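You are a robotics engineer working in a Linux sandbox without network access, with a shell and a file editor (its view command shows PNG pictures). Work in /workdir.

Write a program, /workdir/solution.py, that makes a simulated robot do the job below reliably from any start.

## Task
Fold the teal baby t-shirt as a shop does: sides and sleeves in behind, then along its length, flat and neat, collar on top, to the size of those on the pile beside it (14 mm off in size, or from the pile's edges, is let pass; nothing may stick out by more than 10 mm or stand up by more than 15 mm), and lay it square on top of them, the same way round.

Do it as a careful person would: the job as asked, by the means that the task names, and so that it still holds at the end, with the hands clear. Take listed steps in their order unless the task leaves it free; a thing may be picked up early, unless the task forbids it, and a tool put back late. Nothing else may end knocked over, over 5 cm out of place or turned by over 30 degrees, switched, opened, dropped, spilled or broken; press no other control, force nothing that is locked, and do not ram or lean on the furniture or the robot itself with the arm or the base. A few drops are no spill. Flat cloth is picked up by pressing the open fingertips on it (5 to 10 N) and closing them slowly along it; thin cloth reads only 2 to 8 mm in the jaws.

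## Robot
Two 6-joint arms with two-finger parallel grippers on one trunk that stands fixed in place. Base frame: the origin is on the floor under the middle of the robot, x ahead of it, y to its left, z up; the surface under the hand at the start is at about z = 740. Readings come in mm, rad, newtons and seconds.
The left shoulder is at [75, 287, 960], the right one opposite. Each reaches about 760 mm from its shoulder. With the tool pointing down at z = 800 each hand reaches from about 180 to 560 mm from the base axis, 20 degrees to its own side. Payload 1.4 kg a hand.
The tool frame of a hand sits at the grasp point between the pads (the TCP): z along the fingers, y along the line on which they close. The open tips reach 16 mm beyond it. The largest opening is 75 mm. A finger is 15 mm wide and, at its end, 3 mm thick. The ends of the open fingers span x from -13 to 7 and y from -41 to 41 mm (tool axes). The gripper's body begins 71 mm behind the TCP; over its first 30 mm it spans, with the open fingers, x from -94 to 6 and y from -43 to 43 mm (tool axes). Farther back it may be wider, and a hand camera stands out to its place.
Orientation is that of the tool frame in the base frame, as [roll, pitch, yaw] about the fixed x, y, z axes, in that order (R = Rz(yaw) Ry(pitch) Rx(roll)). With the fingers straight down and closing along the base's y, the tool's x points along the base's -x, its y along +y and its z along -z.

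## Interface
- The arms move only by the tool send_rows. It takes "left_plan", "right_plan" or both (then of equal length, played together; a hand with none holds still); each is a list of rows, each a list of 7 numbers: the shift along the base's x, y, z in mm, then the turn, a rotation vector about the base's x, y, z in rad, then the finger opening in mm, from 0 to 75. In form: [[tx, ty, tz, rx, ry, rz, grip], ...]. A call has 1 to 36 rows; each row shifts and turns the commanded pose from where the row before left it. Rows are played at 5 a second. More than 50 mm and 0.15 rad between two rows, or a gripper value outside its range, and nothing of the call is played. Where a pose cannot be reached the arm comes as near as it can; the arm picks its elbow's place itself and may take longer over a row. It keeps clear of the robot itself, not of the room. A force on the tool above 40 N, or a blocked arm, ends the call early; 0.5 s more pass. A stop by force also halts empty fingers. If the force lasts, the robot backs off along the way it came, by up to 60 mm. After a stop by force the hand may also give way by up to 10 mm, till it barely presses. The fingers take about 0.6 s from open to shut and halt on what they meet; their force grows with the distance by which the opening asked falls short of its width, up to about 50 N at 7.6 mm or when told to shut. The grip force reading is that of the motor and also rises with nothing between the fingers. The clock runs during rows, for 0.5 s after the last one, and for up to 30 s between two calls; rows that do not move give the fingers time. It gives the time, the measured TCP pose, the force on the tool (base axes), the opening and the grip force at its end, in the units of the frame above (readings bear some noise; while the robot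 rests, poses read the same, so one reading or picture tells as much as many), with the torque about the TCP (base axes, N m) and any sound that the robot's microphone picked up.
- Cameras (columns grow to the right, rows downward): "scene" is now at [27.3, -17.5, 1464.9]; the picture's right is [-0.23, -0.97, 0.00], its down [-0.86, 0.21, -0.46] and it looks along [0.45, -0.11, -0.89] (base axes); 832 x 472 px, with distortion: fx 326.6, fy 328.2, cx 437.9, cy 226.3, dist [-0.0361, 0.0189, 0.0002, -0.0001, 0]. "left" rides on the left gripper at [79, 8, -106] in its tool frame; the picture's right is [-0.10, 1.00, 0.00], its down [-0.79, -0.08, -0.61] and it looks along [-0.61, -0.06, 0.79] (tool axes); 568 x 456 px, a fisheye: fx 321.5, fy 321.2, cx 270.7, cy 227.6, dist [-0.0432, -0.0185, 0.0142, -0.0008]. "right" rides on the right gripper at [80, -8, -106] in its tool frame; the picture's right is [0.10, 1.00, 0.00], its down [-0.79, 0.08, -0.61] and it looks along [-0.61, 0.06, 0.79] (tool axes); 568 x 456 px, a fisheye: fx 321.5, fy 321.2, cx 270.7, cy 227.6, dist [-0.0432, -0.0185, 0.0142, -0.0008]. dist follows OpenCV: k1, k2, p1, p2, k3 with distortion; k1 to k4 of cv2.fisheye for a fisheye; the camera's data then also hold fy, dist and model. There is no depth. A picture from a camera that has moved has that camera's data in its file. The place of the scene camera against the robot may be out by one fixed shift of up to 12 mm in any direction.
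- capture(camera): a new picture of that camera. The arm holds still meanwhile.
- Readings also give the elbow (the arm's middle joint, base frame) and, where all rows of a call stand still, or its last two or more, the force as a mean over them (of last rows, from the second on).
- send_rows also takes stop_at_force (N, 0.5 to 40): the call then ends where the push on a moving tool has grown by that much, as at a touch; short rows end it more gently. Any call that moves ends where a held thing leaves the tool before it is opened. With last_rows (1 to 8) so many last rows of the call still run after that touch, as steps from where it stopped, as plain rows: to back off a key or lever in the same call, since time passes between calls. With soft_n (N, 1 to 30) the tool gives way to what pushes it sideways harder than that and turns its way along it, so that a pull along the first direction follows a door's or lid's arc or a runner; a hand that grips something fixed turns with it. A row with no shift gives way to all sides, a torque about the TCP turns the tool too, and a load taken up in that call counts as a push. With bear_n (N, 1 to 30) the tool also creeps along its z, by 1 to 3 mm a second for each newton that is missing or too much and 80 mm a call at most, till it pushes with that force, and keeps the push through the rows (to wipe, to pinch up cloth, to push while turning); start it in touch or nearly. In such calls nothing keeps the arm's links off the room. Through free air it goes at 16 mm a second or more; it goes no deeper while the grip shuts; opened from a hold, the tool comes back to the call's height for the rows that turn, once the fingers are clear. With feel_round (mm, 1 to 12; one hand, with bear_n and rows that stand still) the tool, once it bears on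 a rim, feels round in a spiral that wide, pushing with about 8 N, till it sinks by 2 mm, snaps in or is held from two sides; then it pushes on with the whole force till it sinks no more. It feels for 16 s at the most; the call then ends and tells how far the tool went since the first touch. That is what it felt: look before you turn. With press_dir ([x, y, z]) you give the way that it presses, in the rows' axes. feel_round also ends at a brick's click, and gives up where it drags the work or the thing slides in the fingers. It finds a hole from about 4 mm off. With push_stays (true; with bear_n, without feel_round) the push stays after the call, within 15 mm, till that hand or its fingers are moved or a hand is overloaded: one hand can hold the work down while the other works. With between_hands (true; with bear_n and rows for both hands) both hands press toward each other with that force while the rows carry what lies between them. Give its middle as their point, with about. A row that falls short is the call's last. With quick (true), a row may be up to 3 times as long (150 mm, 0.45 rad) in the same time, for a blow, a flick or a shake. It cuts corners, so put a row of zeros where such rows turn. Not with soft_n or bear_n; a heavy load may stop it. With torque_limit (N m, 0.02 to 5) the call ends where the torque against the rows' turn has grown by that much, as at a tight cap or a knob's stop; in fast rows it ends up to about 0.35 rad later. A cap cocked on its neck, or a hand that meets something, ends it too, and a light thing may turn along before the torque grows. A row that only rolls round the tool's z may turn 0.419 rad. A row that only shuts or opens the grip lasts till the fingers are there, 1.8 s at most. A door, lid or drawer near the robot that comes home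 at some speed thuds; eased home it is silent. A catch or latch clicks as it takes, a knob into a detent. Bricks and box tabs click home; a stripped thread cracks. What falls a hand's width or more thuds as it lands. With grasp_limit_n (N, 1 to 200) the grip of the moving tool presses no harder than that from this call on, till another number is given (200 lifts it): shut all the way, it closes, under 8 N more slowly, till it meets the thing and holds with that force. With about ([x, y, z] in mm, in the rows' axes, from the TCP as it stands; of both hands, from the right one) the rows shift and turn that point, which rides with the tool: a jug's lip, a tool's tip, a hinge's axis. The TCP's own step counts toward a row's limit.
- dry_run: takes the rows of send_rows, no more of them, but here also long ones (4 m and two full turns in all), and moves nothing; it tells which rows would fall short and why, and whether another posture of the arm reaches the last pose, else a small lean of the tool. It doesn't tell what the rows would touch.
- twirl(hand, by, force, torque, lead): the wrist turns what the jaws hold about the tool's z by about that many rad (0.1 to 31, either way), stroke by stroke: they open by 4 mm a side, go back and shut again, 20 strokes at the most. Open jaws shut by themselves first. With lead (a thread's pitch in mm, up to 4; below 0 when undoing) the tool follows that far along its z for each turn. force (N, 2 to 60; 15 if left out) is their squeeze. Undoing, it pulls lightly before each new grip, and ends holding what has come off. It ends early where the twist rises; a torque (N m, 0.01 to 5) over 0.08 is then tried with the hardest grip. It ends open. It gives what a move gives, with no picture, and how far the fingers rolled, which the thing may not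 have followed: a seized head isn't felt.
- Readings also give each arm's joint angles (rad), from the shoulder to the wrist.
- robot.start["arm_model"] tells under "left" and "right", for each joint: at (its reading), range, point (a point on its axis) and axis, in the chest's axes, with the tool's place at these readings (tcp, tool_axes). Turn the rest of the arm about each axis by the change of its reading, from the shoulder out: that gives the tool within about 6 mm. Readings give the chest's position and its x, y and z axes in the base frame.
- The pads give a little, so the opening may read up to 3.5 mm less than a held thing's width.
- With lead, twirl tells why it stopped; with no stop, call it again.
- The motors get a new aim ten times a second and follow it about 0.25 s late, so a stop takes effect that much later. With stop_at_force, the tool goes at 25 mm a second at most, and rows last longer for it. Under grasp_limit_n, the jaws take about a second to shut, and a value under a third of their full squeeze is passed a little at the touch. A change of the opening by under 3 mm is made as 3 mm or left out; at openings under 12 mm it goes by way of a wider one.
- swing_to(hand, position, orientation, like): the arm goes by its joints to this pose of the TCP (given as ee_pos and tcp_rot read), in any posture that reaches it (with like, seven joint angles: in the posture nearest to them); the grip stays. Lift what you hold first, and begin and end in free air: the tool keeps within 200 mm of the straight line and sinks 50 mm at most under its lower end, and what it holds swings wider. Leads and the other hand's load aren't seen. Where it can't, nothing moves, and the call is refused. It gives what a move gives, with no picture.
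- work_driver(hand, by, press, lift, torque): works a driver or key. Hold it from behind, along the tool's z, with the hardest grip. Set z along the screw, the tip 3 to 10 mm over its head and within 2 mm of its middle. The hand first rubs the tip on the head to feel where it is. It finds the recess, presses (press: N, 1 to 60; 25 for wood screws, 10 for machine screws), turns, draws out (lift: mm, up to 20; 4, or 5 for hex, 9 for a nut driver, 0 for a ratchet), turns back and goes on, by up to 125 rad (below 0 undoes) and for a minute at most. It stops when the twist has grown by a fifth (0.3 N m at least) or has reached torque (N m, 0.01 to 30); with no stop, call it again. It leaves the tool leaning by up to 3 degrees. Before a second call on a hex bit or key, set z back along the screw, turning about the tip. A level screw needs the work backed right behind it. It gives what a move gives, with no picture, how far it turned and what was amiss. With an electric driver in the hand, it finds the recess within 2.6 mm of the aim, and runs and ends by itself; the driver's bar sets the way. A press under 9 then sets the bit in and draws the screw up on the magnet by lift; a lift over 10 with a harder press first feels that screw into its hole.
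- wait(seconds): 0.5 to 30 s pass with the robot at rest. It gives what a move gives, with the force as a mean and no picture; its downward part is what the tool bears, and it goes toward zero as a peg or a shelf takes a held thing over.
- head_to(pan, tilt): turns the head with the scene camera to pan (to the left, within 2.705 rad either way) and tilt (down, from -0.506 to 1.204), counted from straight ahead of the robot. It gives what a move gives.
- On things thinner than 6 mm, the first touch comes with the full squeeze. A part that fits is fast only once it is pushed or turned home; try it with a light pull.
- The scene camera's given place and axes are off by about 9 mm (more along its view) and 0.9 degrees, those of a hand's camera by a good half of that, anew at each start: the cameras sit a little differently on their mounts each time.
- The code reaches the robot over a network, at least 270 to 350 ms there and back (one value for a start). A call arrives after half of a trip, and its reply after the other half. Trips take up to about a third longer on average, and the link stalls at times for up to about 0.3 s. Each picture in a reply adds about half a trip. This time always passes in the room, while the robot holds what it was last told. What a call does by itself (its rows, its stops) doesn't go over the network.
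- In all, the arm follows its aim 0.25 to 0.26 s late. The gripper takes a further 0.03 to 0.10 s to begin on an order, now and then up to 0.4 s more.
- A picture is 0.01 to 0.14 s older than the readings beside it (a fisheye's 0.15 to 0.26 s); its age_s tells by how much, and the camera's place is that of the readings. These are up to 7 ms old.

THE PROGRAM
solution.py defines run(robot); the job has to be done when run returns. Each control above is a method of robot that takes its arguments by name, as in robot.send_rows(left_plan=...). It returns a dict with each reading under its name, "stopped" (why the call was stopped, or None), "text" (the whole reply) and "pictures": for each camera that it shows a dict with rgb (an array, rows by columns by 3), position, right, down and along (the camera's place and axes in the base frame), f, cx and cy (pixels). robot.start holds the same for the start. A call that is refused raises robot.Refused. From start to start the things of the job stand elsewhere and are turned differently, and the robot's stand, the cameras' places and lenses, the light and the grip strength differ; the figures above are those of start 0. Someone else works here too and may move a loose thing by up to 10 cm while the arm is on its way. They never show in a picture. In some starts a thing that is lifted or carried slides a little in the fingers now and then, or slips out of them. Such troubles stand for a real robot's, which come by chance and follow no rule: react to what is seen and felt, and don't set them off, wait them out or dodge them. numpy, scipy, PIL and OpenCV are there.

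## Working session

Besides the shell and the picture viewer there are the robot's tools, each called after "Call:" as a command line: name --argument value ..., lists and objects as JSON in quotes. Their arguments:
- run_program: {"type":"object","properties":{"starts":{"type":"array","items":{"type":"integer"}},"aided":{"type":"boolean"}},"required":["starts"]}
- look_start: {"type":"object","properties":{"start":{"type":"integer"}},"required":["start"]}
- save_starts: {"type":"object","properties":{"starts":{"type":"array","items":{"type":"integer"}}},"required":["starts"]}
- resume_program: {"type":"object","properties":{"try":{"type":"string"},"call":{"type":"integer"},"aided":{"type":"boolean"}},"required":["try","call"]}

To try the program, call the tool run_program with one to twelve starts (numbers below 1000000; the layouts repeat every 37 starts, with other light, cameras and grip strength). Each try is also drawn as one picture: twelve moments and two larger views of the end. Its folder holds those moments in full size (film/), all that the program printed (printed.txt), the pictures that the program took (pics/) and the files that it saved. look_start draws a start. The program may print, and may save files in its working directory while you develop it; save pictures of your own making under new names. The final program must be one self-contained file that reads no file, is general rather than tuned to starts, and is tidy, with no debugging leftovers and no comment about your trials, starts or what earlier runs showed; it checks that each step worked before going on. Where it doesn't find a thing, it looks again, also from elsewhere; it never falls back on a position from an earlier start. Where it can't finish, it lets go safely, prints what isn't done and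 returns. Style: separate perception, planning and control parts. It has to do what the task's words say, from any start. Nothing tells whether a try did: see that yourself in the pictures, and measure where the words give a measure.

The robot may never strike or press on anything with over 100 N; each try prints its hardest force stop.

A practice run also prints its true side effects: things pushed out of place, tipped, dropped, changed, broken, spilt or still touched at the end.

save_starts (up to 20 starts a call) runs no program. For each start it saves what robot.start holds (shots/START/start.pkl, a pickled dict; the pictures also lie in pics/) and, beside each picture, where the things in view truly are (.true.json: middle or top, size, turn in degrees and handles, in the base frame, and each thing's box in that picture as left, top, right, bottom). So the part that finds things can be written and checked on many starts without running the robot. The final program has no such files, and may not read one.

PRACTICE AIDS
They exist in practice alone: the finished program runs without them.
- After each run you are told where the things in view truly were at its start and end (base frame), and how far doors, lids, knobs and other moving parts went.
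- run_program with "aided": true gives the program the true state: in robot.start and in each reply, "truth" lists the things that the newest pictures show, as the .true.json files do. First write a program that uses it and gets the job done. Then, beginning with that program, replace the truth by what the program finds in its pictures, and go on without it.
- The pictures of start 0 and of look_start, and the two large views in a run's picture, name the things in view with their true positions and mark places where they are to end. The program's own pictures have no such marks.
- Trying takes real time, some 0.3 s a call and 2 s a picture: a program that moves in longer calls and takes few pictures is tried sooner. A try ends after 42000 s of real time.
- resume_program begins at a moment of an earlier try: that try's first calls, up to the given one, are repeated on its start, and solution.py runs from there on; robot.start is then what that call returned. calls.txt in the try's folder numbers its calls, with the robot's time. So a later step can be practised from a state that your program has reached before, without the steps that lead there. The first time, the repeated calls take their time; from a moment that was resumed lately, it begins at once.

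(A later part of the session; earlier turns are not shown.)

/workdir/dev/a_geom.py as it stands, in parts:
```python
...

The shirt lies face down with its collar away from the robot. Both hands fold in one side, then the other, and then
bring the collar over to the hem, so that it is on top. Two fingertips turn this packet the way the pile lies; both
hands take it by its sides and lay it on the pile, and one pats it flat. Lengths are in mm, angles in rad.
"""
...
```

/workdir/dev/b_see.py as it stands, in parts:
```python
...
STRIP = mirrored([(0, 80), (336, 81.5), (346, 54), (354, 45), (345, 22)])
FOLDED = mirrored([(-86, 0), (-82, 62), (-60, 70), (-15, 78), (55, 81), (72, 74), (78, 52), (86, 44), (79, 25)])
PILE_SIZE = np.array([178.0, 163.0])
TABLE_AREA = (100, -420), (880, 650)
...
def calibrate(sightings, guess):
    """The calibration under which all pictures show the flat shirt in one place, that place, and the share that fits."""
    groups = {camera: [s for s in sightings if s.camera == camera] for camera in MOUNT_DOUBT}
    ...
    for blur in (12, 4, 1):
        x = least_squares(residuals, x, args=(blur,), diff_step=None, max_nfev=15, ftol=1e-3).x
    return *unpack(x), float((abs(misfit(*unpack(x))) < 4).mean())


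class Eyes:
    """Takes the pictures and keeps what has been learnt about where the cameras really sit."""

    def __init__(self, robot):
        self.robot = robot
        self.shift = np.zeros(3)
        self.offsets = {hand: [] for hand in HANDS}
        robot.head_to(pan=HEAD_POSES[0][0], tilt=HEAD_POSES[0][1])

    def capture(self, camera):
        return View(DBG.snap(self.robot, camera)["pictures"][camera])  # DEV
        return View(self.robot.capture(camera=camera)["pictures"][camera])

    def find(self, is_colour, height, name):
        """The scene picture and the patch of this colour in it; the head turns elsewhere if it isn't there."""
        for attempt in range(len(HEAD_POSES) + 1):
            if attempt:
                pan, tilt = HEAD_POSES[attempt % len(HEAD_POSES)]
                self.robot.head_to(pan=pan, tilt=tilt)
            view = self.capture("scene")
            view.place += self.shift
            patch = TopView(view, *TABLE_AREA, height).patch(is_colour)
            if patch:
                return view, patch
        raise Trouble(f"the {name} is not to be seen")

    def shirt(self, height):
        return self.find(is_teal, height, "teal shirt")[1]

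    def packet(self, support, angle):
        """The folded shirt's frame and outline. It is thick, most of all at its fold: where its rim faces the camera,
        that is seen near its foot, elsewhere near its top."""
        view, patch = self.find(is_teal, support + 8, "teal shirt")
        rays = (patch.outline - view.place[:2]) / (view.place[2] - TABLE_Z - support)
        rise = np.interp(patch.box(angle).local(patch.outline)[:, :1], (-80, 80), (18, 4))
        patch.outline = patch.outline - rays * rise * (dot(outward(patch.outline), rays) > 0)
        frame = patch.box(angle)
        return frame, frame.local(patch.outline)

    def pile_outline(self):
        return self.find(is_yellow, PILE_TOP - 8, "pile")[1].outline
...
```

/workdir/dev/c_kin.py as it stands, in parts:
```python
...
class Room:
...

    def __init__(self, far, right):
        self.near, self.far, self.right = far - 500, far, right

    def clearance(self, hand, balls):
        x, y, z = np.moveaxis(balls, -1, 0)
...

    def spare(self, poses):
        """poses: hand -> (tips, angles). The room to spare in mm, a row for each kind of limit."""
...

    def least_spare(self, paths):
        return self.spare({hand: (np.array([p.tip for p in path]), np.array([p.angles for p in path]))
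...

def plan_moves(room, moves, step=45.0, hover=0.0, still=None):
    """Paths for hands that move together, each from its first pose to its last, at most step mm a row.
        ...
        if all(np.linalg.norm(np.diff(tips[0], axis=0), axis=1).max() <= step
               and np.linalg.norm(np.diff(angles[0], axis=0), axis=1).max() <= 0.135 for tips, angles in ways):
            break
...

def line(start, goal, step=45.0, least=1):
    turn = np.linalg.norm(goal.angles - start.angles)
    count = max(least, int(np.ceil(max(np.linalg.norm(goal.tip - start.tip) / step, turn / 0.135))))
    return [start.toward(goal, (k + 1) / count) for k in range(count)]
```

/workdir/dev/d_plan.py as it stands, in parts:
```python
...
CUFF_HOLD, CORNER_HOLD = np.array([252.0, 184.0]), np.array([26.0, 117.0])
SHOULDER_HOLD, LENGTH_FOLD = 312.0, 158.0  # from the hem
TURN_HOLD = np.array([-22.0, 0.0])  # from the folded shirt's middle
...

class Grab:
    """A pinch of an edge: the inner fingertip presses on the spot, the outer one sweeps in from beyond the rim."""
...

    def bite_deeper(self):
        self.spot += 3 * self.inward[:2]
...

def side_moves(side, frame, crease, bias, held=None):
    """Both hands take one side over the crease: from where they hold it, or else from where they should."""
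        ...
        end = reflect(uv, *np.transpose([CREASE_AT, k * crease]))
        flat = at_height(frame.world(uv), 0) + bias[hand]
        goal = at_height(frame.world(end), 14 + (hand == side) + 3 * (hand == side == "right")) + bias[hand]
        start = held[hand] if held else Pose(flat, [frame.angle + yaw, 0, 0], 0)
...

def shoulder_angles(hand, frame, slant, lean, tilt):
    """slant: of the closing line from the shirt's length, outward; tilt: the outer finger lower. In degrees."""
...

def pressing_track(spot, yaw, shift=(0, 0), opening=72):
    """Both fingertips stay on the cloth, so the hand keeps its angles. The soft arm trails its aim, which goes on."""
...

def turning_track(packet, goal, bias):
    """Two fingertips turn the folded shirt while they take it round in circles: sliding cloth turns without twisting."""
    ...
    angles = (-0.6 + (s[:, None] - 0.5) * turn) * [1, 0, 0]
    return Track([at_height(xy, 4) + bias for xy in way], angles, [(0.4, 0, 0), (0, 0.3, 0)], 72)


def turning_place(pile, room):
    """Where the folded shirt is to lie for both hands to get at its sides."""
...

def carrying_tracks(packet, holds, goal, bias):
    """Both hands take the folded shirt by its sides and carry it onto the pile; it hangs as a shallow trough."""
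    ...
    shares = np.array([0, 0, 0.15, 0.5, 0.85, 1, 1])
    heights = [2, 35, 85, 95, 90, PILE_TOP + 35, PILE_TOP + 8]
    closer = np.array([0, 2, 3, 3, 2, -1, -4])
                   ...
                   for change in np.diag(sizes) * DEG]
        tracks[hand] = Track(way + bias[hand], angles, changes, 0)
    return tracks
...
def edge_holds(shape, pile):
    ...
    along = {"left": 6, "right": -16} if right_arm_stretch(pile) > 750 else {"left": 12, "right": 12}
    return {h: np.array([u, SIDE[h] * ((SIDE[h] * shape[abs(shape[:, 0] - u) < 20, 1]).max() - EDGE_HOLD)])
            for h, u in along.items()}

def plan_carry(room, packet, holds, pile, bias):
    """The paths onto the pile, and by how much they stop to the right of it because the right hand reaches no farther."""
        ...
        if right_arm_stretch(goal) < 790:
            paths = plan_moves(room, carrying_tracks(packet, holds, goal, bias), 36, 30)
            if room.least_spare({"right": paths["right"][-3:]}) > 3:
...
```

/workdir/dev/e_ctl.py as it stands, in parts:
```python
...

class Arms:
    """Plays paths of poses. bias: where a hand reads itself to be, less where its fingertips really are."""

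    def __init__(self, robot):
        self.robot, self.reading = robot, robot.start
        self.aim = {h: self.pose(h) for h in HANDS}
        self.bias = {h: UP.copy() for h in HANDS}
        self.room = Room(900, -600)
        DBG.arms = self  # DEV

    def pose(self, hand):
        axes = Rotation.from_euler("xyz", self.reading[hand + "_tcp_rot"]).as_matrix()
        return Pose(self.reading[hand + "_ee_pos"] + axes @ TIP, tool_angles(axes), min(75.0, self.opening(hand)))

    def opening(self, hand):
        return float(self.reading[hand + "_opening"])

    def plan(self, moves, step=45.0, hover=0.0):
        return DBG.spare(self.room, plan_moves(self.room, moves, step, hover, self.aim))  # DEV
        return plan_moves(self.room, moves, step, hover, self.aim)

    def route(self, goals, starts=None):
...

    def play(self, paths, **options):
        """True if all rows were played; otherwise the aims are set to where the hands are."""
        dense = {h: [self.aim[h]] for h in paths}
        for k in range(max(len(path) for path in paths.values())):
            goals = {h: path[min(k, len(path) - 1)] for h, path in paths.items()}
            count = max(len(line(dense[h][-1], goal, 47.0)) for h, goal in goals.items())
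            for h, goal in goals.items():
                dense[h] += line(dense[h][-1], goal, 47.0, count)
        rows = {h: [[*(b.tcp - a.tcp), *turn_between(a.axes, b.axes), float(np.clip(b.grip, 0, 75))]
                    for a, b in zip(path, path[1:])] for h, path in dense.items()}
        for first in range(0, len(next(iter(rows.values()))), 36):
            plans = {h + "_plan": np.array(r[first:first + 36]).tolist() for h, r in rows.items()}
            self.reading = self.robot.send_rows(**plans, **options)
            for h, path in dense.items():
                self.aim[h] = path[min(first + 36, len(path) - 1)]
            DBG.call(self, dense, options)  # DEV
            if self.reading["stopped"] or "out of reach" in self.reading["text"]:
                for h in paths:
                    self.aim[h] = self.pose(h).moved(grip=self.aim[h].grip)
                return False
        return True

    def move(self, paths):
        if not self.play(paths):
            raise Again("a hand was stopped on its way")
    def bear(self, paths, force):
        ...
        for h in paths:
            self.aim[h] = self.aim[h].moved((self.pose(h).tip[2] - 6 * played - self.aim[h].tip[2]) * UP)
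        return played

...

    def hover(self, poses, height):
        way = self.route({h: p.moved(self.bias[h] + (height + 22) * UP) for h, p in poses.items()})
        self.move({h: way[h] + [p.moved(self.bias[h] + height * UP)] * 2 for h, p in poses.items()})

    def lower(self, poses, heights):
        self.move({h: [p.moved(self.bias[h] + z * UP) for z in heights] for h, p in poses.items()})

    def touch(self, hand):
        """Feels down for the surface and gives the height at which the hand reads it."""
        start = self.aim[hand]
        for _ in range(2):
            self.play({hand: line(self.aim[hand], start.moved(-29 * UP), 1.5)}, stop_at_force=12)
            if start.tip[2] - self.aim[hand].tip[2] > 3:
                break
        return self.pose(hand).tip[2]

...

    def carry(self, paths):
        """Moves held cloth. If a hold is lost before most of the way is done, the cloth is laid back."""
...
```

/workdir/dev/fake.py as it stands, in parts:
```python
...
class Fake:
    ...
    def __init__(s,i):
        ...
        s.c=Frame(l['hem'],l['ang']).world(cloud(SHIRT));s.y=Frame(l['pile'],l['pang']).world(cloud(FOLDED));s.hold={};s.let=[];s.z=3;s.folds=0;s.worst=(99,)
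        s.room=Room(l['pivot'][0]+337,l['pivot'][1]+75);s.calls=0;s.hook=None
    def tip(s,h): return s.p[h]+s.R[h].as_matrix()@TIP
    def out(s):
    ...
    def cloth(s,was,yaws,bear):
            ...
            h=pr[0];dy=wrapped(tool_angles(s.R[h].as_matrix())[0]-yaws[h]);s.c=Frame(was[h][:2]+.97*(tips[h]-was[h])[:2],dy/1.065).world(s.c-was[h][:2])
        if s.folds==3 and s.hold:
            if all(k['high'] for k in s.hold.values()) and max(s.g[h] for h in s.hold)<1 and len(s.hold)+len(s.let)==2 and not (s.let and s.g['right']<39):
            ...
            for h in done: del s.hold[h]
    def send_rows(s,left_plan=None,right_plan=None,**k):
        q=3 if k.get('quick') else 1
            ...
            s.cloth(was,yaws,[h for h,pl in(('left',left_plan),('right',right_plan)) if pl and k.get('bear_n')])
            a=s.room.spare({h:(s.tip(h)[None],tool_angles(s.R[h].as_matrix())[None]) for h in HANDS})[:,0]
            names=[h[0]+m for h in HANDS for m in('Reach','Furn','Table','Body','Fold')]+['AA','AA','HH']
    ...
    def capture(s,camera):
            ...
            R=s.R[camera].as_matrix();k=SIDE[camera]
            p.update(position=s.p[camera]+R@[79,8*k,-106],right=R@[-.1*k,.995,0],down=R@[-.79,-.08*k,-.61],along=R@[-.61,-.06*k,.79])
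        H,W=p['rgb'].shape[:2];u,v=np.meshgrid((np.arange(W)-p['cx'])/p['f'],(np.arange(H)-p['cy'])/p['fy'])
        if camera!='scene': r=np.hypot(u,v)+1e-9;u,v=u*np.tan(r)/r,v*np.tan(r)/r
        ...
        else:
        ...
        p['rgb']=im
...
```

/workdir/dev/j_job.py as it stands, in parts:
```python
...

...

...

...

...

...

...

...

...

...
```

```bash
cd /workdir/dev; python3 - <<'E'
from ed import *
# ---------------- perception
cut('b_see.py','class Eyes:',None,'''class Eyes:
    """Takes the pictures and finds the shirt and the pile in them."""

    def __init__(self, robot):
        self.robot, self.calibration = robot, Calibration()
        robot.head_to(pan=HEAD_POSES[0][0], tilt=HEAD_POSES[0][1])

    def sighting(self, camera, pose=None):
        return Sighting(camera, View(DBG.snap(self.robot, camera)["pictures"][camera]), pose)  # DEV
        return Sighting(camera, View(self.robot.capture(camera=camera)["pictures"][camera]), pose)

    def glance(self, is_colour, height):
        """The scene picture, and the patch of this colour in it if there is one."""
        view = self.calibration.view(self.sighting("scene"))
        return view, TopView(view, *TABLE_AREA, height).patch(is_colour)

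    def find(self, is_colour, height, name):
        """Like a glance, but the head turns elsewhere if the thing isn't there."""
        for pan, tilt in HEAD_POSES[1:] + HEAD_POSES[:1]:
            view, patch = self.glance(is_colour, height)
            if patch:
                return view, patch
            self.robot.head_to(pan=pan, tilt=tilt)
        raise Trouble(f"the {name} is not to be seen")

    def shirt(self, height):
        return self.find(is_teal, height, "teal shirt")[1]

    def flat_shirt(self):
        """The frame of the shirt as it lies open, and the table's edges."""
        view, patch = self.find(is_teal, 2, "teal shirt")
        fit = match(SHIRT, patch.rim(), Frame(patch.centre - centroid(SHIRT), 0), 30, 0.6, 0.2)
        if fit.share < 0.7:
            raise Trouble("the shirt does not lie flat and open")
        return fit.frame, table_edges(TopView(view, *TABLE_AREA, 0), patch.centre)

    def packet(self, support, angle):
        """The folded shirt's frame and outline. It is thick, most of all at its fold: where its rim faces the camera,
        that is seen near its foot, elsewhere near its top."""
        view, patch = self.find(is_teal, support + 8, "teal shirt")
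        rays = (patch.outline - view.place[:2]) / (view.place[2] - TABLE_Z - support)
        rise = np.interp(patch.box(angle).local(patch.outline)[:, :1], (-80, 80), (18, 4))
        patch.outline = patch.outline - rays * rise * (dot(outward(patch.outline), rays) > 0)
        frame = patch.box(angle)
        return frame, frame.local(patch.outline)

    def pile_outline(self):
        return self.find(is_yellow, PILE_TOP - 8, "pile")[1].outline

    def pile(self):
        outline = self.pile_outline()
        return match(FOLDED, (outline, outward(outline)), Frame(centroid(outline), 0), 10, 0.8).frame


def place_shape(shape, patch, angle):
    """Fits a shape to a patch that is seen whole, wherever it lies."""
    return match(shape, patch.rim(), Frame(patch.centre - Frame((0, 0), angle).world(centroid(shape)), angle), 25, 0.3)
''')
cut('b_see.py','FOLDED = ','PILE_SIZE','FOLDED = mirrored([(-90, 0), (-86, 62), (-64, 70), (-19, 78), (51, 81), (68, 74), (74, 52), (82, 44), (75, 25)])\n')
sub('b_see.py',', diff_step=None','')
sub('b_see.py','''the flat shirt in one place, that place, and the share that fits."""''','''the flat shirt in one place, and the share of its rim that fits."""''')
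sub('b_see.py','return *unpack(x), float(','return Calibration(x[3:]), float(')
# ---------------- room
cut('c_kin.py','    def __init__(self, far, right):','    def clearance','''    def __init__(self, far, right, errors):
        self.near, self.far, self.right, self.errors = far - 500, far, right, errors

''')
cut('c_kin.py','    def spare(self, poses):','    def least_spare','''    def limits(self, poses):
        arms = {hand: posture(hand, *pose) for hand, pose in poses.items()}
        spare = [row for hand, (slack, balls) in arms.items() for row in [slack] + self.clearance(hand, balls)]
        if len(arms) == 2:
            apart, arm = gaps(arms["left"][1], arms["right"][1]), LINK < 3
            spare += [apart[:, arm].min((1, 2)) - 12, apart[:, :, arm].min((1, 2)) - 12,
                      apart[:, ~arm][:, :, ~arm].min((1, 2)) - 8]
        return np.array(spare)

    def spare(self, poses):
        """poses: hand -> (tips, angles). The room to spare in mm, a row for each kind of limit; the limits hold both
        for the arms as they really stand and as the robot reads them."""
        real = {hand: (tips, tool_axes(angles)) for hand, (tips, angles) in poses.items()}
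        return np.minimum(self.limits(real), self.limits({hand: self.errors[hand].read(*real[hand]) for hand in real}))

''')
# ---------------- control
cut('e_ctl.py','class Arms:','    def opening','''class Arms:
    """Plays paths of real poses. command: what the robot was last told, in terms of its own readings."""

    def __init__(self, robot):
        self.robot, self.reading = robot, robot.start
        self.room = Room(900, -600, Calibration().errors)
        self.command = {h: self.read(h) for h in HANDS}
        DBG.arms = self  # DEV

    def real(self, hand, pose):
        return convert(self.room.errors[hand].real, [pose])[0]

    @property
    def aim(self):
        return {h: self.real(h, pose) for h, pose in self.command.items()}

    def read(self, hand):
        axes = Rotation.from_euler("xyz", self.reading[hand + "_tcp_rot"]).as_matrix()
        return Pose(self.reading[hand + "_ee_pos"] + axes @ TIP, tool_angles(axes), min(75.0, self.opening(hand)))

''')
cut('e_ctl.py','    def play(','    def move(','''    def play(self, paths, **options):
        """True if all rows were played; otherwise the aims are set to where the hands are."""
        dense = {h: [self.aim[h]] for h in paths}
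        for k in range(max(len(path) for path in paths.values())):
            goals = {h: path[min(k, len(path) - 1)] for h, path in paths.items()}
            count = max(len(line(dense[h][-1], goal)) for h, goal in goals.items())
            for h, goal in goals.items():
                dense[h] += line(dense[h][-1], goal, least=count)
        told = {h: [self.command[h]] + convert(self.room.errors[h].read, path[1:]) for h, path in dense.items()}
        rows = {h: [[*(b.tcp - a.tcp), *turn_between(a.axes, b.axes), float(np.clip(b.grip, 0, 75))]
                    for a, b in zip(path, path[1:])] for h, path in told.items()}
        for first in range(0, len(next(iter(rows.values()))), 36):
            plans = {h + "_plan": np.array(r[first:first + 36]).tolist() for h, r in rows.items()}
            self.reading = self.robot.send_rows(**plans, **options)
            for h, path in told.items():
                self.command[h] = path[min(first + 36, len(path) - 1)]
            DBG.call(self, dense, options)  # DEV
            if self.reading["stopped"] or "out of reach" in self.reading["text"]:
                for h in paths:
                    self.command[h] = self.read(h).moved(grip=self.command[h].grip)
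                return False
        return True

''')
cut('e_ctl.py','            self.aim[h] = self.aim[h].moved((self.pose','        return played','''            self.command[h] = self.command[h].moved((self.read(h).tip[2] - 6 * played - self.command[h].tip[2]) * UP)
''')
cut('e_ctl.py','    def hover(','    def carry(','''    def hover(self, poses, height):
        way = self.route({h: p.moved((height + 22) * UP) for h, p in poses.items()})
        self.move({h: way[h] + [p.moved(height * UP)] for h, p in poses.items()})

    def pinch(self, grabs):
        """Sets the open fingertips on the cloth, presses, and closes them along it."""
        closing = {h: grab.closing() for h, grab in grabs.items()}
        self.move({h: [poses[0].moved(z * UP) for z in (20, 15, 10, 7)] for h, poses in closing.items()})
        paths = {h: [poses[0].moved(4 * UP)] + poses[:1] * 5 + poses[1:] + [poses[-1].moved(0.3 * grabs[h].inward)]
                 for h, poses in closing.items()}
        force = max(grab.cloth.force for grab in grabs.values())
        if not self.bear(paths, force):
            self.bear({h: [path[-1]] * 4 for h, path in paths.items()}, force)

''')
sub('c_kin.py','def line(start, goal, step=45.0, least=1):','def line(start, goal, step=43.0, least=1):')
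sub('c_kin.py','turn / 0.135))))','turn / 0.13))))')
sub('c_kin.py','max() <= 0.135 for','max() <= 0.125 for')
sub('c_kin.py','step=45.0, hover=0.0, still','step=42.0, hover=0.0, still')
sub('e_ctl.py','step=45.0','step=42.0')
sub('z_dbg.py','m = arms.pose(h);','m = arms.real(h, arms.read(h));')
sub('z_dbg.py',"""'open', g.opening)""","""'open', g.opening, 'z', job.arms.real(h, job.arms.read(h)).tip[2] - TABLE_Z)""")
# ---------------- plans
cut('d_plan.py','SHOULDER_HOLD, LENGTH_FOLD','class Grab','''END_HOLD = 16.0  # in from the sides, where the hands hold an end of the shirt
HEM_GOAL = 340.0  # where the hem comes to lie, from where it was
TURN_HOLD = np.array([-22.0, 0.0])  # from the folded shirt's middle
NEAREST_HEM = 228.0
TRAIL = 6.0

# bite: of the inner fingertip from the rim; gap: of the outer one; thick: the cloth under the lower one;
# holds: the least reading of a good pinch; force: with which the fingertips press.
Cloth = namedtuple("Cloth", "bite gap thick holds force")
SINGLE, HEM = Cloth(18, 9, 1.5, 1.0, 6), Cloth(21, 12, 1.5, 2.2, 6)
PACKET = Cloth(28, 11, 0, 4.2, 2)

# Poses from which a hand looks at the flat shirt: along it, to the hand's side, up; yaw, lean and tilt in degrees.
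LOOKOUTS = ((30, 170, 90, -45, 0, 0), (60, 130, 90, -90, 0, -35), (170, 160, 100, -90, 5, 0), (110, 70, 80, 0, 0, -45),
            (0, 60, 110, -10, -5, 0), (40, -20, 75, 10, -5, 0), (10, -160, 100, 45, 0, 0))


def lookout_move(hand, start, frame, lookout):
    u, v, height, *angles = np.multiply(lookout, [1, SIDE[hand], 1, SIDE[hand], 1, SIDE[hand]])
    spot = frame.world([u + max(265 - frame.origin[0], 0), v])
    return Move(start, Pose(at_height(spot, height), np.multiply(angles, DEG), 60), free_goal=(0.3, 0.3, 0.3), roam=45.0)


''')
sub('d_plan.py','def side_moves(side, frame, crease, bias, held=None):','def side_moves(side, frame, crease, held=None):')
sub('d_plan.py','frame.world(uv), 0) + bias[hand]\n        goal = at_height(frame.world(end), 14 + (hand == side) + 3 * (hand == side == "right")) + bias[hand]','frame.world(uv), 0)\n        goal = at_height(frame.world(end), 15 + (hand == side) + 3 * (hand == side == "right"))')
cut('d_plan.py','def shoulder_angles','def pressing_track','''def end_angles(hand, frame, tilt):
    """A hand at an end of the shirt closes along it and leans in from its own side. tilt: the nearer finger lower."""
    return np.array([frame.angle - SIDE[hand] * 90 * DEG, 30 * DEG, SIDE[hand] * tilt * DEG])


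def end_holds(shape, cloth):
    """Where the hands hold the corners of a shape's nearer end."""
    holds, end = {}, shape[:, 0].min()
    for hand, k in SIDE.items():
        v = np.median(k * shape[(abs(shape[:, 0] - end - 45) < 15) & (k * shape[:, 1] > 30), 1]) - END_HOLD
        holds[hand] = np.array([shape[abs(k * shape[:, 1] - v) < 5, 0].min() + cloth.bite, k * v])
    return holds


def end_stances(frame, holds, tilt):
    poses = {h: Pose(at_height(frame.world(uv), 0), end_angles(h, frame, tilt), 0) for h, uv in holds.items()}
    return {h: Move(p, p.moved(45 * UP), (0.12, 0.12, 0), (0.12, 0.12, 0), sweep=-18 * SIDE[h]) for h, p in poses.items()}


def end_lifts(frame, held, tops):
    """The held end goes up to where the hands point down."""
    return {h: Move(pose, Pose(tops[h], end_angles(h, frame, 0), 0), free_goal=(0.15, 0.2, 0.3),
                    way=[pose.tip, pose.tip + 25 * UP, tops[h]]) for h, pose in held.items()}


def end_lays(frame, held, goals, run, height, tilt):
    """The held end comes down at its goals, on an arch whose top lies run before them."""
    moves = {}
    for hand, uv in goals.items():
        goal = at_height(frame.world(uv), 24)
        way = fold_way(held[hand].tip, at_height(frame.world(uv - [2 * run, 0]), 0), goal, height)
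        moves[hand] = Move(held[hand], Pose(goal, end_angles(hand, frame, -tilt), 0), free_goal=(0.15, 0.2, 0.4), way=way)
    return moves


''')
sub('d_plan.py','def turning_track(packet, goal, bias):','def turning_track(packet, goal):')
sub('d_plan.py','at_height(xy, 4) + bias for','at_height(xy, 5) for')
cut('d_plan.py','def turning_place','def carrying_tracks','''def flipping_place(pile):
    """Where the folded shirt is to lie for both hands to get at its ends and its sides."""
    return Frame([415, min(pile.origin[1] - 290, 90)], 0.3 * pile.angle)


''')
sub('d_plan.py','def carrying_tracks(packet, holds, goal, bias):','def carrying_tracks(packet, holds, goal):')
sub('d_plan.py','Track(way + bias[hand],','Track(way,')
sub('d_plan.py','heights = [2, 35, 85, 95, 90, PILE_TOP + 35, PILE_TOP + 8]','heights = [3, 36, 86, 96, 91, PILE_TOP + 36, PILE_TOP + 9]')
sub('d_plan.py','- EDGE_HOLD)','- PACKET.bite)')
sub('d_plan.py','def plan_carry(room, packet, holds, pile, bias):','def plan_carry(room, packet, holds, pile):')
sub('d_plan.py','holds, goal, bias), 36','holds, goal), 36')
sub('d_plan.py','Cloth(18, 9,','Cloth(18, 9,')
# ---------------- job
cut('j_job.py','                ("folding the shirt along','                ("laying the','''                ("folding the shirt along its length", self.fold_length),
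                ("turning the shirt round", self.turn_round),
                ("turning the shirt face up", self.turn_over),
''')
cut('j_job.py','    def check_unmoved','    # Folding','''    def check_unmoved(self, height):
        DBG.tag = 'hover'  # DEV
        patch = self.eyes.glance(is_teal, height)[1]
        if patch and len(patch.points) > 100:
            share = (abs(distance_map(self.shape)(self.frame.local(patch.points))) < 9).mean()
            DBG.p('unmoved', round(100 * share), len(patch.points))  # DEV
            if share < 0.6:
                raise Again("the shirt has moved")

    def survey(self):
        """Finds the shirt and the table, and from the hands' pictures of the shirt where the hands really are."""
        arms, eyes = self.arms, self.eyes
        arms.park()
        DBG.tag = 'start'  # DEV
        frame, (far, right) = eyes.flat_shirt()
        arms.room = Room(far - 20, right + 10, arms.room.errors)
        sightings = [eyes.sighting("scene")]
        DBG.tag = 'cal'  # DEV
        for hand in HANDS:
            for lookout in LOOKOUTS:
                path = plan_moves(arms.room, {hand: lookout_move(hand, arms.aim[hand], frame, lookout)}, still=arms.aim)[hand]
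                if arms.room.least_spare({hand: path[len(path) // 3:]}) > -3:
                    arms.move({hand: path[1:] + path[-1:] * 2})
                    sightings.append(eyes.sighting(hand, arms.read(hand)))
            arms.park([hand])
        calibration, share = calibrate(sightings, frame)
        DBG.p('CALIBRATED', len(sightings), round(100 * share), *[e.turns / DEG for e in calibration.errors.values()])  # DEV
        if share < 0.85 or min(sum(s.camera == hand for s in sightings) for hand in HANDS) < 3:
            raise Again("the pictures of the shirt do not agree")
        eyes.calibration = calibration
        DBG.tag = 'start'  # DEV
        self.frame, edges = eyes.flat_shirt()
        arms.room = Room(*edges, calibration.errors)
        DBG.p('room', edges, self.frame.origin, self.frame.angle / DEG)  # DEV

    # Taking hold

    def take(self, grabs, height):
        """Each hand pinches, deeper each time, until its jaws read enough cloth. height: that of the shirt's rim."""
        arms, empty = self.arms, grabs
        arms.hover({h: grab.closing()[0] for h, grab in grabs.items()}, 26)
        self.check_unmoved(height)
        for attempt in range(3):
            if attempt:
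                for grab in empty.values():
                    grab.bite_deeper()
                arms.move({h: grab.letting_go(arms.aim[h]) for h, grab in empty.items()})
            arms.pinch(empty)
            DBG.pinched(self, empty, attempt)  # DEV
            empty = {h: grab for h, grab in empty.items()
                     if not grab.cloth.holds * (1 - 0.15 * attempt) <= arms.opening(h) < 18}
            if not empty:
                return
        raise Again("the fingers get no hold of the cloth")

''')
sub('d_plan.py','    def bite_deeper','''    def letting_go(self, pose):
        """From a pinch that has missed, back up to where the next one begins."""
        start = self.closing()[0]
        return [pose.toward(start, 0.4).moved(8 * UP), start.moved(12 * UP), start.moved(20 * UP)]

    def bite_deeper''')
sub('j_job.py','loose, arms.bias), 28','loose), 28')
sub('j_job.py','loose, arms.bias, arms.aim)','loose, arms.aim)')
sub('j_job.py','self.take(grabs, SHIRT)','self.take(grabs, 3)')
sub('j_job.py','support + 4) + arms.bias[h], self','support + 5), self')
cut('j_job.py','        too_near = NEAREST_HEM','    # Stacking','''        too_near = NEAREST_HEM - self.frame.world([[0, 70], [0, -70]])[:, 0].min()
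        if too_near > 8:
            self.slide({h: (290, SIDE[h] * 85) for h in HANDS}, too_near * self.frame.u)

    def take_end(self, frame, shape, cloth, tilt, height):
        """Both hands take the corners of the shirt's nearer end."""
        holds = end_holds(shape, cloth)
        paths = self.arms.plan(end_stances(frame, holds, tilt))
        grabs = {h: Grab(frame.world(holds[h]), frame.u, paths[h][0].angles, frame.world(shape), cloth) for h in HANDS}
        self.take(grabs, height)
        return grabs, {h: frame.local(grab.spot) for h, grab in grabs.items()}

    def fold_length(self):
        """The hem is lifted, which draws the collar into reach, and laid over to it."""
        arms = self.arms
        patch = self.locate()
        frame = self.frame = match(STRIP, patch.rim(), self.frame, 20, 0.1).frame
        self.shape = frame.local(patch.outline)
        grabs, holds = self.take_end(frame, self.shape, HEM, 4, 4)
        back = frame.world([HEM.bite, 0])[0] - 255
        tops = {h: at_height(frame.world(uv + [-back, 2 * SIDE[h]]), 124) for h, uv in holds.items()}
        arms.carry(arms.plan(end_lifts(frame, arms.aim, tops), 30))
        DBG.tag = 'drawn'  # DEV
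        self.follow(4, lambda u, v: u > 200, Frame(frame.world([-back - 55, 0]), frame.angle), 50)
        goals = {h: np.array([HEM_GOAL - u, v + 4 * SIDE[h]]) for h, (u, v) in holds.items()}
        run = HEM_GOAL / 2 - HEM.bite
        arms.carry(arms.plan(end_lays(self.frame, arms.aim, goals, run, 0.9 * run, 15), 32, 20))
        DBG.look(self, 'hemheld')  # DEV
        arms.release(grabs, 26, 22)
        self.check_packet()

''')
cut('j_job.py','    def turn_round','    def lay_on_pile','''    def check_packet(self):
        self.find_packet()
        if abs(self.size - PILE_SIZE).max() > 35:
            raise (Again if self.size[0] > 320 else Trouble)("the shirt has not come out at the size of the pile")

    def turn_round(self):
        """Turns the folded shirt's collar toward the robot, at a place where both hands can get at it."""
        arms, hand = self.arms, "left"
        DBG.tag = 'pile'  # DEV
        place = flipping_place(self.eyes.pile())
        goal = Frame(place.origin, place.angle + np.pi)
        for _ in range(3):
            self.find_packet()
            if abs(wrapped(goal.angle - self.frame.angle)) < 16 * DEG and np.linalg.norm(goal.origin - self.frame.origin) < 35:
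                return
            arms.press_along({hand: turning_track(self.frame, goal)}, 4)
            arms.park([hand])
            self.frame = goal
        raise Trouble("the folded shirt does not turn under the fingers")

    def turn_over(self):
        """The folded shirt is lifted by its shoulders and its hem together, and laid down on its other face."""
        arms = self.arms
        DBG.tag = 'pile'  # DEV
        place = flipping_place(self.eyes.pile())
        self.find_packet()
        frame, shape = Frame(self.frame.origin, wrapped(self.frame.angle - np.pi)), -self.shape
        grabs, holds = self.take_end(frame, shape, PACKET, 35, 10)
        goals = {h: np.array([-u, v + 2 * SIDE[h]]) for h, (u, v) in holds.items()}
        tops = {h: at_height(place.world(uv - [165, 0]), 175) for h, uv in goals.items()}
        arms.carry(arms.plan(end_lifts(place, arms.aim, tops), 25))
        DBG.look(self, 'hanging'); DBG.look(self, 'hanging', 'left')  # DEV
        arms.carry(arms.plan(end_lays(place, arms.aim, goals, 165, 160, 25), 22, 20))
        DBG.look(self, 'flipheld')  # DEV
        arms.release(grabs, 28, 24)
        self.frame = place
        self.check_packet()

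''')
sub('j_job.py','''        bias = {h: arms.bias[h].copy() for h in HANDS}
''','')
sub('j_job.py','self.pile, bias)','self.pile)')
sub('j_job.py','self.take(grabs)','self.take(grabs, 10)')
sub('j_job.py','''        paths = {h: [arms.aim[h]] + [p.moved(arms.bias[h] - bias[h]) for p in path[1:]] for h, path in paths.items()}
''','''        paths = {h: [arms.aim[h]] + path[1:] for h, path in paths.items()}
''')
sub('j_job.py','PILE_TOP + 10) + arms.bias[hand]','PILE_TOP + 11)')
cut('a_geom.py','The shirt lies face down','Lengths are','''The shirt lies face down with its collar away from the robot. The hands first look at it to learn where they really
are. They fold in one side, then the other, and bring the hem over to the collar. Two fingertips turn this packet round;
both hands turn it face up, take it by its sides and lay it on the pile, and one pats it flat.
''')
E
grep -n "bias\|\.pose(" *_*.py | grep -E "^[a-jz]_" ; python3 - <<'E'
import sys;sys.path.insert(0,'/workdir/dev')
from ed import *
f='/workdir/dev/fake.py'
sub(f,"s.room=Room(l['pivot'][0]+337,l['pivot'][1]+75);s.calls=0;s.hook=None","s.cal=Calibration(np.random.default_rng(i).normal(size=36)*.8);s.room=Room(l['pivot'][0]+337,l['pivot'][1]+75,s.cal.errors);s.calls=0;s.hook=None")
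sub(f,"    def tip(s,h): return s.p[h]+s.R[h].as_matrix()@TIP","""    def rp(s,h): return Pose(s.p[h]+s.R[h].as_matrix()@TIP,tool_angles(s.R[h].as_matrix()),s.g[h])
    def tp(s,h): return convert(s.cal.errors[h].real,[s.rp(h)])[0]
    def tip(s,h): return s.tp(h).tip""")
cut(f,"        if s.folds==3 and s.hold:","    def send_rows","""        if s.folds==4 and s.hold:
            if all(k['high'] for k in s.hold.values()) and max(s.g[h] for h in s.hold)<1 and len(s.hold)+len(s.let)==2 and not (s.let and s.g['right']<39):
                a=np.mean([was[h][:2] for h in s.hold],0);b=np.mean([tips[h][:2] for h in s.hold],0)
                an=lambda p:np.arctan2(*(p['left']-p['right'])[1::-1])
                s.c=Frame(b,wrapped(an(tips)-an(was)) if len(s.hold)==2 else 0).world(s.c-a);s.z=54
        elif len(s.hold)==2:
            b=np.mean([tips[h] for h in HANDS],0);a=np.mean([k['at'] for k in s.hold.values()],0)
            if s.folds==2:
                u=heading(s.l['ang']);H=b[2]-740;d=(b[:2]-a)@u-55*(H/124)**2
                if d<0 and 'top' not in s.hold['left']:
                    s.c+=d*u
                    for k in s.hold.values(): k['at']+=d*u
                if H>120 and np.linalg.norm(tips['left']-was['left'])<.1: s.hold['left']['top']=1
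            if max(s.g.values())<1 and all(k['high'] and tips[h][2]<772 for h,k in s.hold.items()):
                c=s.hold['left'].setdefault('c0',s.c);b=b[:2];g=3.5 if s.folds<2 else 20
                n=unit(b-a);d=(c-(a+b)/2)@n+g*(s.folds<2);s.c=c-2*np.minimum(d,0)[:,None]*n+(d<0)[:,None]*7*n*np.minimum(-d/15,1)[:,None]*(s.folds<2)
                if s.folds>=2: s.c=Frame(b,np.arctan2(*(tips['left']-tips['right'])[1::-1])-np.pi/2).world(cloud(np.array([(28,81),(28,-81),(-148,-81),(-148,81.)])));s.z=14
        done=[h for h in s.hold if s.g[h]>8]
        if done:
            if s.folds<4: s.folds+=s.hold[done[0]]['high']
            else: s.let+=done
            for h in done: del s.hold[h]
""")
sub(f,"tool_angles(s.R[h].as_matrix())[None]) for h in HANDS})","s.tp(h).angles[None]) for h in HANDS})")
sub(f,"        H,W=p['rgb'].shape[:2]","""        stated=dict(p);v=s.cal.view(Sighting(camera,View(p),s.rp(camera) if camera in HANDS else None));p.update(position=v.place,right=v.axes[0],down=v.axes[1],along=v.axes[2])
        H,W=p['rgb'].shape[:2]""")
sub(f,"project(p,s.p[camera]+np.array(","project(p,s.tp(camera).tcp+np.array(")
sub(f,"])@R.T))","])@s.tp(camera).axes.T))")
sub(f,"        p['rgb']=im\n","        p=dict(stated,rgb=im)\n")
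sub(f,"p.update(position=s.p[camera]+R@[79,8*k,-106],right=R@[-.1*k,.995,0],down=R@[-.79,-.08*k,-.61],along=R@[-.61,-.06*k,.79])","r=unit([-.1*k,.995,0]);a=unit([-.61,-.0613*k,.79]);p.update(position=s.p[camera]+R@[79,8*k,-106],right=R@r,down=R@np.cross(a,r),along=R@a)")
E
./mk.sh a_geom.py b_see.py c_kin.py d_plan.py e_ctl.py z_dbg.py j_job.py; export OMP_NUM_THREADS=1; python3 fake.py 30; grep -vE "^  t|TRUE" /tmp/fk/30/log.txt | cut -c1-150
```

```text
built
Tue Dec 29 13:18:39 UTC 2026
The shirt is folded and lies on the pile.
30 t 244 cpu 41 worst (1, 'HH', 82, 14) box [-90. -84.] [88. 80.]
 t4.0 w0 n9 |l tip [265 420 965] err [0 0 0] r[-0 -0 -0] F [0 0 0] op 40.0 |r tip [ 205 -235 975] err [0 0 0] r[-0 -0 0] F [0 0 0] op 40.0 
 t8.4 w1 n15 |l tip [385 227 830] err [0 0 0] r[-0 0 -0] F [0 0 0] op 60.0 
 t11.9 w1 n12 |l tip [414 186 830] err [0 0 0] r[ 0 0 -0] F [0 0 0] op 60.0 
 t14.3 w2 n7 |l tip [525 212 840] err [0 0 0] r[0 0 0] F [0 0 0] op 60.0 
 t19.2 w2 n19 |l tip [461 125 820] err [0 0 0] r[ 0 -0 -0] F [0 0 0] op 60.0 
 t22.4 w2 n11 |l tip [351 119 850] err [0 0 0] r[ 0 -0 -0] F [0 0 0] op 60.0 
 t24.9 w3 n7 |l tip [388 37 815] err [0 0 0] r[ 0 0 -0] F [0 0 0] op 60.0 
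 t27.7 w3 n9 |l tip [ 353 -102 840] err [0 0 0] r[ 0 0 -0] F [0 0 0] op 60.0 
 t32.0 w3 n16 |l tip [265 420 965] err [0 0 0] r[ 0 0 -0] F [0 0 0] op 40.0 
 t34.8 w3 n11 |r tip [ 373 -112 830] err [0 0 0] r[-0 -0 0] F [0 0 0] op 60.0 
 t38.2 w4 n12 |r tip [404 -73 830] err [0 0 0] r[-0 0 -0] F [0 0 0] op 60.0 
 t41.1 w4 n9 |r tip [ 513 -107 840] err [0 0 0] r[-0 -0 -0] F [0 0 0] op 60.0 
 t46.1 w5 n20 |r tip [456 -15 820] err [0 0 0] r[-0 0 0] F [0 0 0] op 60.0 
 t49.2 w5 n10 |r tip [347 -1 850] err [0 0 0] r[-0 0 -0] F [0 0 0] op 60.0 
 t51.6 w5 n7 |r tip [390 77 815] err [0 0 0] r[ 0 0 -0] F [0 0 0] op 60.0 
 t54.7 w5 n10 |r tip [365 218 840] err [0 0 0] r[ 0 0 -0] F [0 0 0] op 60.0 
 t58.7 w6 n15 |r tip [ 205 -235 975] err [0 0 0] r[ 0 -0 -0] F [0 0 0] op 40.0 
CALIBRATED 15 100 [-0.   0.   0.2 -4.5  0.7 -0.9] [ 0.3 -0.2 -0.6 -1.7 -0.4 -1.9]
room (np.int64(778), np.int64(-197)) [340.5  54.6] -4.1
locate [-1.4 -0.4] -4.1 100
locate [ 0. -0.] -4.1 100
 t63.8 w11 n16 |l tip [599 238 768] err [0 0 0] r[ 0 0 -0] F [0 0 0] op 34.0 |r tip [361 185 767] err [0 0 0] r[ 0 -0 -0] F [0 0 0] op 38.0 
unmoved 100 1347
 t65.8 w11 n5 |l tip [599 238 748] err [0 0 0] r[ 0 0 -0] F [0 0 0] op 34.0 |r tip [361 185 748] err [0 0 0] r[ 0 -0 -0] F [0 0 0] op 38.0 
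 t69.5 w11 n15 bear |l tip [603 224 741] err [-0  0 -0.8] r[ 0 0 -0] F [0 0 0] op 5.0 |r tip [370 173 741] err [ 0  0 -0.6] r[-0 -0 -0] F [0 0 0] op 5
PINCH left 0 5.0 yaw 13 lean 25 open 34.0 z 0.7
PINCH right 0 5.0 yaw 38 lean 36 open 38.0 z 0.9
follow pinched [0.  0.2] 0.0 100
 t74.2 w13 n18 |l tip [595 27 756] err [ 0 -0 0] r[ 0 0 -0] F [0 0 0] op 5.0 |r tip [370 98 755] err [ 0 0 -0] r[-0 0 -0] F [0 0 0] op 5.0 
follow held [-0.  0.] -0.0 100
HELD left wish [77. 80.] excess [ 8.2 14.7] [5.0, 5.0]
 t76.2 w13 n5 |r tip [369 78 755] err [ 0 0 -0] r[-0 -0 -0] F [0 0 0] op 5.0 |l tip [593  3 756] err [ 0 -0 0] r[0 0 0] F [0 0 0] op 5.0 
 t81.7 w14 n24 |l tip [265 420 965] err [0 0 0] r[ 0 0 -0] F [0 0 0] op 40.0 |r tip [ 205 -235 975] err [ 0 0 -0] r[ 0 -0 -0] F [0 0 0] op 40.0 
follow folded [-0.  0.] -0.0 100
FOLDED left [75.1 83.3] max 84.5
locate [0. 0.] -4.1 100
 t86.7 w16 n18 |r tip [ 570 -164 767] err [ 0 0 -0] r[-0 -0 -0] F [0 0 0] op 33.0 |l tip [351 -79 768] err [ 0 -0 0] r[ 0 0 -0] F [0 0 0] op 29.0 
unmoved 100 1159
 t88.8 w16 n5 |r tip [ 570 -164 748] err [ 0 0 -0] r[-0 -0 -0] F [0 0 0] op 33.0 |l tip [351 -79 749] err [ 0 -0 0] r[ 0 0 -0] F [0 0 0] op 29.0 
 t92.2 w16 n14 bear |r tip [ 576 -151 741] err [ 0  0 -0.6] r[ 0 -0 -0] F [0 0 0] op 5.0 |l tip [355 -68 741] err [-0  0 -0.7] r[ 0 0 -0] F [0 0 0] op
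PINCH right 0 5.0 yaw -23 lean 22 open 33.0 z 0.9
PINCH left 0 5.0 yaw -22 lean 18 open 29.0 z 0.8
follow pinched [ 0.  -0.3] -0.0 100
 t96.5 w17 n16 |r tip [592 51 759] err [ 0 0 -0] r[ 0 -0 -0] F [0 0 0] op 5.0 |l tip [362  2 755] err [ 0 -0 0] r[ 0 0 -0] F [0 0 0] op 5.0 
follow held [ 0. -0.] -0.0 100
HELD right wish [78.9 76.7] excess [ 9.1 14.9] [5.0, 5.0]
 t98.5 w18 n5 |l tip [363 24 755] err [ 0 -0 0] r[ 0 0 -0] F [0 0 0] op 5.0 |r tip [594 75 759] err [ 0 0 -0] r[ 0 -0 -0] F [0 0 0] op 5.0 
 t103.8 w18 n23 |r tip [ 205 -235 975] err [ 0 0 -0] r[ 0 -0 -0] F [0 0 0] op 40.0 |l tip [265 420 965] err [0 0 0] r[ 0 0 -0] F [0 0 0] op 40.0 
follow folded [0. 0.] -0.0 100
FOLDED right [76.6 79.6] max 80.7
locate [ 0. -0.] -4.1 100
 t109.8 w19 n23 |l tip [346 112 769] err [ 0 -0 0] r[ 0 -0 -0] F [0 0 0] op 32.0 |r tip [338 -7 769] err [ 0 0 -0] r[ 0 0 -0] F [0 0 0] op 32.0 
unmoved 100 982
 t111.9 w20 n5 |l tip [346 112 750] err [ 0 -0 0] r[ 0 -0 -0] F [0 0 0] op 32.0 |r tip [338 -7 750] err [ 0 0 -0] r[ 0 0 -0] F [0 0 0] op 32.0 
 t115.3 w20 n14 bear |l tip [359 112 741] err [-0  0 -0.6] r[-0 -0 -0] F [0 0 0] op 5.0 |r tip [351 -7 741] err [ 0  0 -0.2] r[ 0 0 -0] F [0 0 0] op 5
PINCH left 0 5.0 yaw -94 lean 30 open 32.0 z 0.9
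PINCH right 0 5.0 yaw 86 lean 30 open 32.0 z 1.3
 t118.6 w20 n9 |l tip [259 120 864] err [ 0 -0 0] r[ 0 -0 -0] F [0 0 0] op 5.0 |r tip [251 -3 864] err [ 0 0 -0] r[ 0 0 -0] F [0 0 0] op 5.0 
follow drawn [-155.7    2.2] -0.1 100
 t122.4 w21 n14 |l tip [506 108 764] err [ 0 -0 0] r[ 0 -0 0] F [0 0 0] op 5.0 |r tip [498 -19 764] err [ 0 0 -0] r[0 0 0] F [0 0 0] op 5.0 
 t129.3 w22 n29 |l tip [265 420 965] err [0 0 0] r[-0 0 -0] F [0 0 0] op 40.0 |r tip [ 205 -235 975] err [ 0 0 -0] r[ 0 -0 -0] F [0 0 0] op 40.0 
PACKET [441.1  47.8] -3.4 [180.6 162.9]
PACKET [441.1  47.8] -3.4 [180.6 162.9]
 t134.3 w23 n16 |l tip [419 49 750] err [ 0 -0 0] r[-0 0 -0] F [0 0 0] op 72.0 
 t142.4 w23 n57 bear |l tip [391 68 741] err [-0  0 -4.1] r[ 0 -0 -0] F [0 0 0] op 72.0 
 t147.2 w23 n57 bear |l tip [437 89 741] err [-0  0 -4.2] r[ 0 -0 0] F [0 0 0] op 72.0 
 t148.5 w23 n3 |l tip [437 89 788] err [ 0 -0  2.7] r[ 0 -0 0] F [0 0 0] op 72.0 
 t154.5 w24 n27 |l tip [265 420 968] err [0 0 2.7] r[-0 0 0] F [0 0 0] op 40.0 
PACKET [410.2  90.7] 178.5 [172.1 163.5]
PACKET [410.2  90.7] 178.5 [172.1 163.5]
 t161.0 w25 n23 |l tip [334 157 782] err [ 0 -0  2.7] r[ 0 -0 0] F [0 0 0] op 47.0 |r tip [331 27 779] err [ 0 0 -0] r[0 0 0] F [0 0 0] op 47.0 
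unmoved 77 667
 t163.0 w25 n5 |l tip [334 157 763] err [ 0 -0  2.7] r[ 0 -0 0] F [0 0 0] op 47.0 |r tip [331 27 760] err [ 0 0 -0] r[0 0 0] F [0 0 0] op 47.0 
 t167.1 w25 n17 bear |l tip [350 157 741] err [ 0 -0  0.7] r[-0 -0 -0] F [0 0 0] op 5.0 |r tip [347 27 741] err [-0 -0  1.2] r[ 0 0 -0] F [0 0 0] op 5
PINCH left 0 5.0 yaw -91 lean 22 open 47.0 z 0.7
PINCH right 0 5.0 yaw 88 lean 28 open 47.0 z 1.2
   SPARE 1 lTable 0/10 shut
 t170.7 w26 n11 |l tip [309 160 915] err [ 0 -0  0.1] r[ 0 -0 0] F [0 0 0] op 5.0 |r tip [305 25 915] err [ 0 0 -0] r[ 0 0 -0] F [0 0 0] op 5.0 
 t175.2 w27 n15 |l tip [474 155 764] err [ 0 -0  0.1] r[ 0 -0 0] F [0 0 0] op 5.0 |r tip [470 21 764] err [ 0 0 -0] r[ 0 0 -0] F [0 0 0] op 5.0 
 t182.0 w27 n29 |l tip [265 420 965] err [0 0 0.1] r[-0 0 0] F [0 0 0] op 40.0 |r tip [ 205 -235 975] err [ 0 0 -0] r[ 0 -0 -0] F [0 0 0] op 40.0 
PACKET [411.   89.8] -1.3 [181.  163.6]
PILE [548.2 412.5] -5.0
PACKET [411.   89.8] -1.3 [181.  163.6]
SHORT 60
 t186.3 w36 n12 |l tip [413 163 784] err [ 0 -0  0.1] r[ 0 0 -0] F [0 0 0] op 54.0 |r tip [387 16 785] err [ 0 0 -0] r[ 0 -0 -0] F [0 0 0] op 56.0 
unmoved 100 670
 t188.3 w36 n5 |l tip [413 163 765] err [ 0 -0  0.1] r[ 0 0 -0] F [0 0 0] op 54.0 |r tip [387 16 766] err [ 0 0 -0] r[ 0 -0 -0] F [0 0 0] op 56.0 
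 t192.6 w36 n18 bear |l tip [417 147 741] err [ 0 -0  0.8] r[ 0 0 -0] F [0 0 0] op 5.0 |r tip [392 32 742] err [-0 -0  1.6] r[ 0 -0 -0] F [0 0 0] op 5
PINCH left 0 5.0 yaw 14 lean 7 open 54.0 z 0.8
PINCH right 0 5.0 yaw -18 lean 9 open 56.0 z 1.6
 t197.4 w37 n15 |l tip [554 409 789] err [0 0 0] r[0 0 0] F [0 0 0] op 5.0 |r tip [522 297 789] err [ 0 0 -0] r[ 0 -0 -0] F [0 0 0] op 5.0 
LAID [ -2.2 -58.7] 0.9 [183.8 160.9]
 t203.5 w38 n25 |r tip [ 205 -235 975] err [ 0 0 -0] r[ 0 -0 -0] F [0 0 0] op 40.0 
 t206.5 w38 n10 |l tip [558 458 789] err [0 0 0] r[ 0 0 -0] F [0 0 0] op 5.0 
LAID [-2.6 -8.1] 0.5 [184.8 160.7]
 t208.4 w38 n4 |l tip [559 467 789] err [0 0 0] r[ 0 0 -0] F [0 0 0] op 5.0 
LAID [-2.4  0.3] 0.7 [184.1 160.9]
 t212.8 w39 n17 |l tip [265 420 965] err [0 0 0] r[0 0 0] F [0 0 0] op 40.0 
LAID [-2.4  0.3] 0.7 [184.1 160.9]
RESULT
 t216.7 w40 n14 |l tip [584 448 796] err [0 0 0] r[0 0 0] F [0 0 0] op 45.0 
 t219.1 w40 n9 bear |l tip [583 448 785] err [-0 -0 -5.9] r[0 0 0] F [0 0 0] op 45.0 
 t220.4 w40 n3 |l tip [583 448 835] err [0 0 6] r[0 0 0] F [0 0 0] op 45.0 
 t222.2 w40 n6 |l tip [578 373 802] err [0 0 6] r[0 0 0] F [0 0 0] op 45.0 
 t224.7 w40 n9 bear |l tip [578 373 785] err [-0 -0 -6.2] r[0 0 0] F [0 0 0] op 45.0 
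 t225.9 w40 n3 |l tip [578 373 835] err [0 0 6] r[0 0 0] F [0 0 0] op 45.0 
 t228.0 w40 n7 |l tip [488 379 802] err [0 0 6] r[0 0 0] F [0 0 0] op 45.0 
 t230.4 w40 n9 bear |l tip [488 379 785] err [-0 -0 -5.9] r[0 0 0] F [0 0 0] op 45.0 
 t231.7 w40 n3 |l tip [488 379 835] err [0 0 6] r[0 0 0] F [0 0 0] op 45.0 
 t233.5 w40 n6 |l tip [494 455 802] err [0 0 6] r[0 0 0] F [0 0 0] op 45.0 
 t236.0 w40 n9 bear |l tip [494 455 785] err [-0 -0 -5.7] r[0 0 0] F [0 0 0] op 45.0 
 t237.2 w40 n3 |l tip [494 455 835] err [0 0 6] r[0 0 0] F [0 0 0] op 45.0 
 t239.7 w40 n9 |l tip [265 420 971] err [0 0 6] r[-0 0 0] F [0 0 0] op 40.0 
LAID [-2.4  0.3] 0.7 [184.1 160.9]
FINAL [-95.3 -80.4] [90.2 81.7] off 6.3
 t243.3 w41 n13 |r tip [384 -4 830] err [ 0 0 -0] r[ 0 0 -0] F [0 0 0] op 75.0 
```

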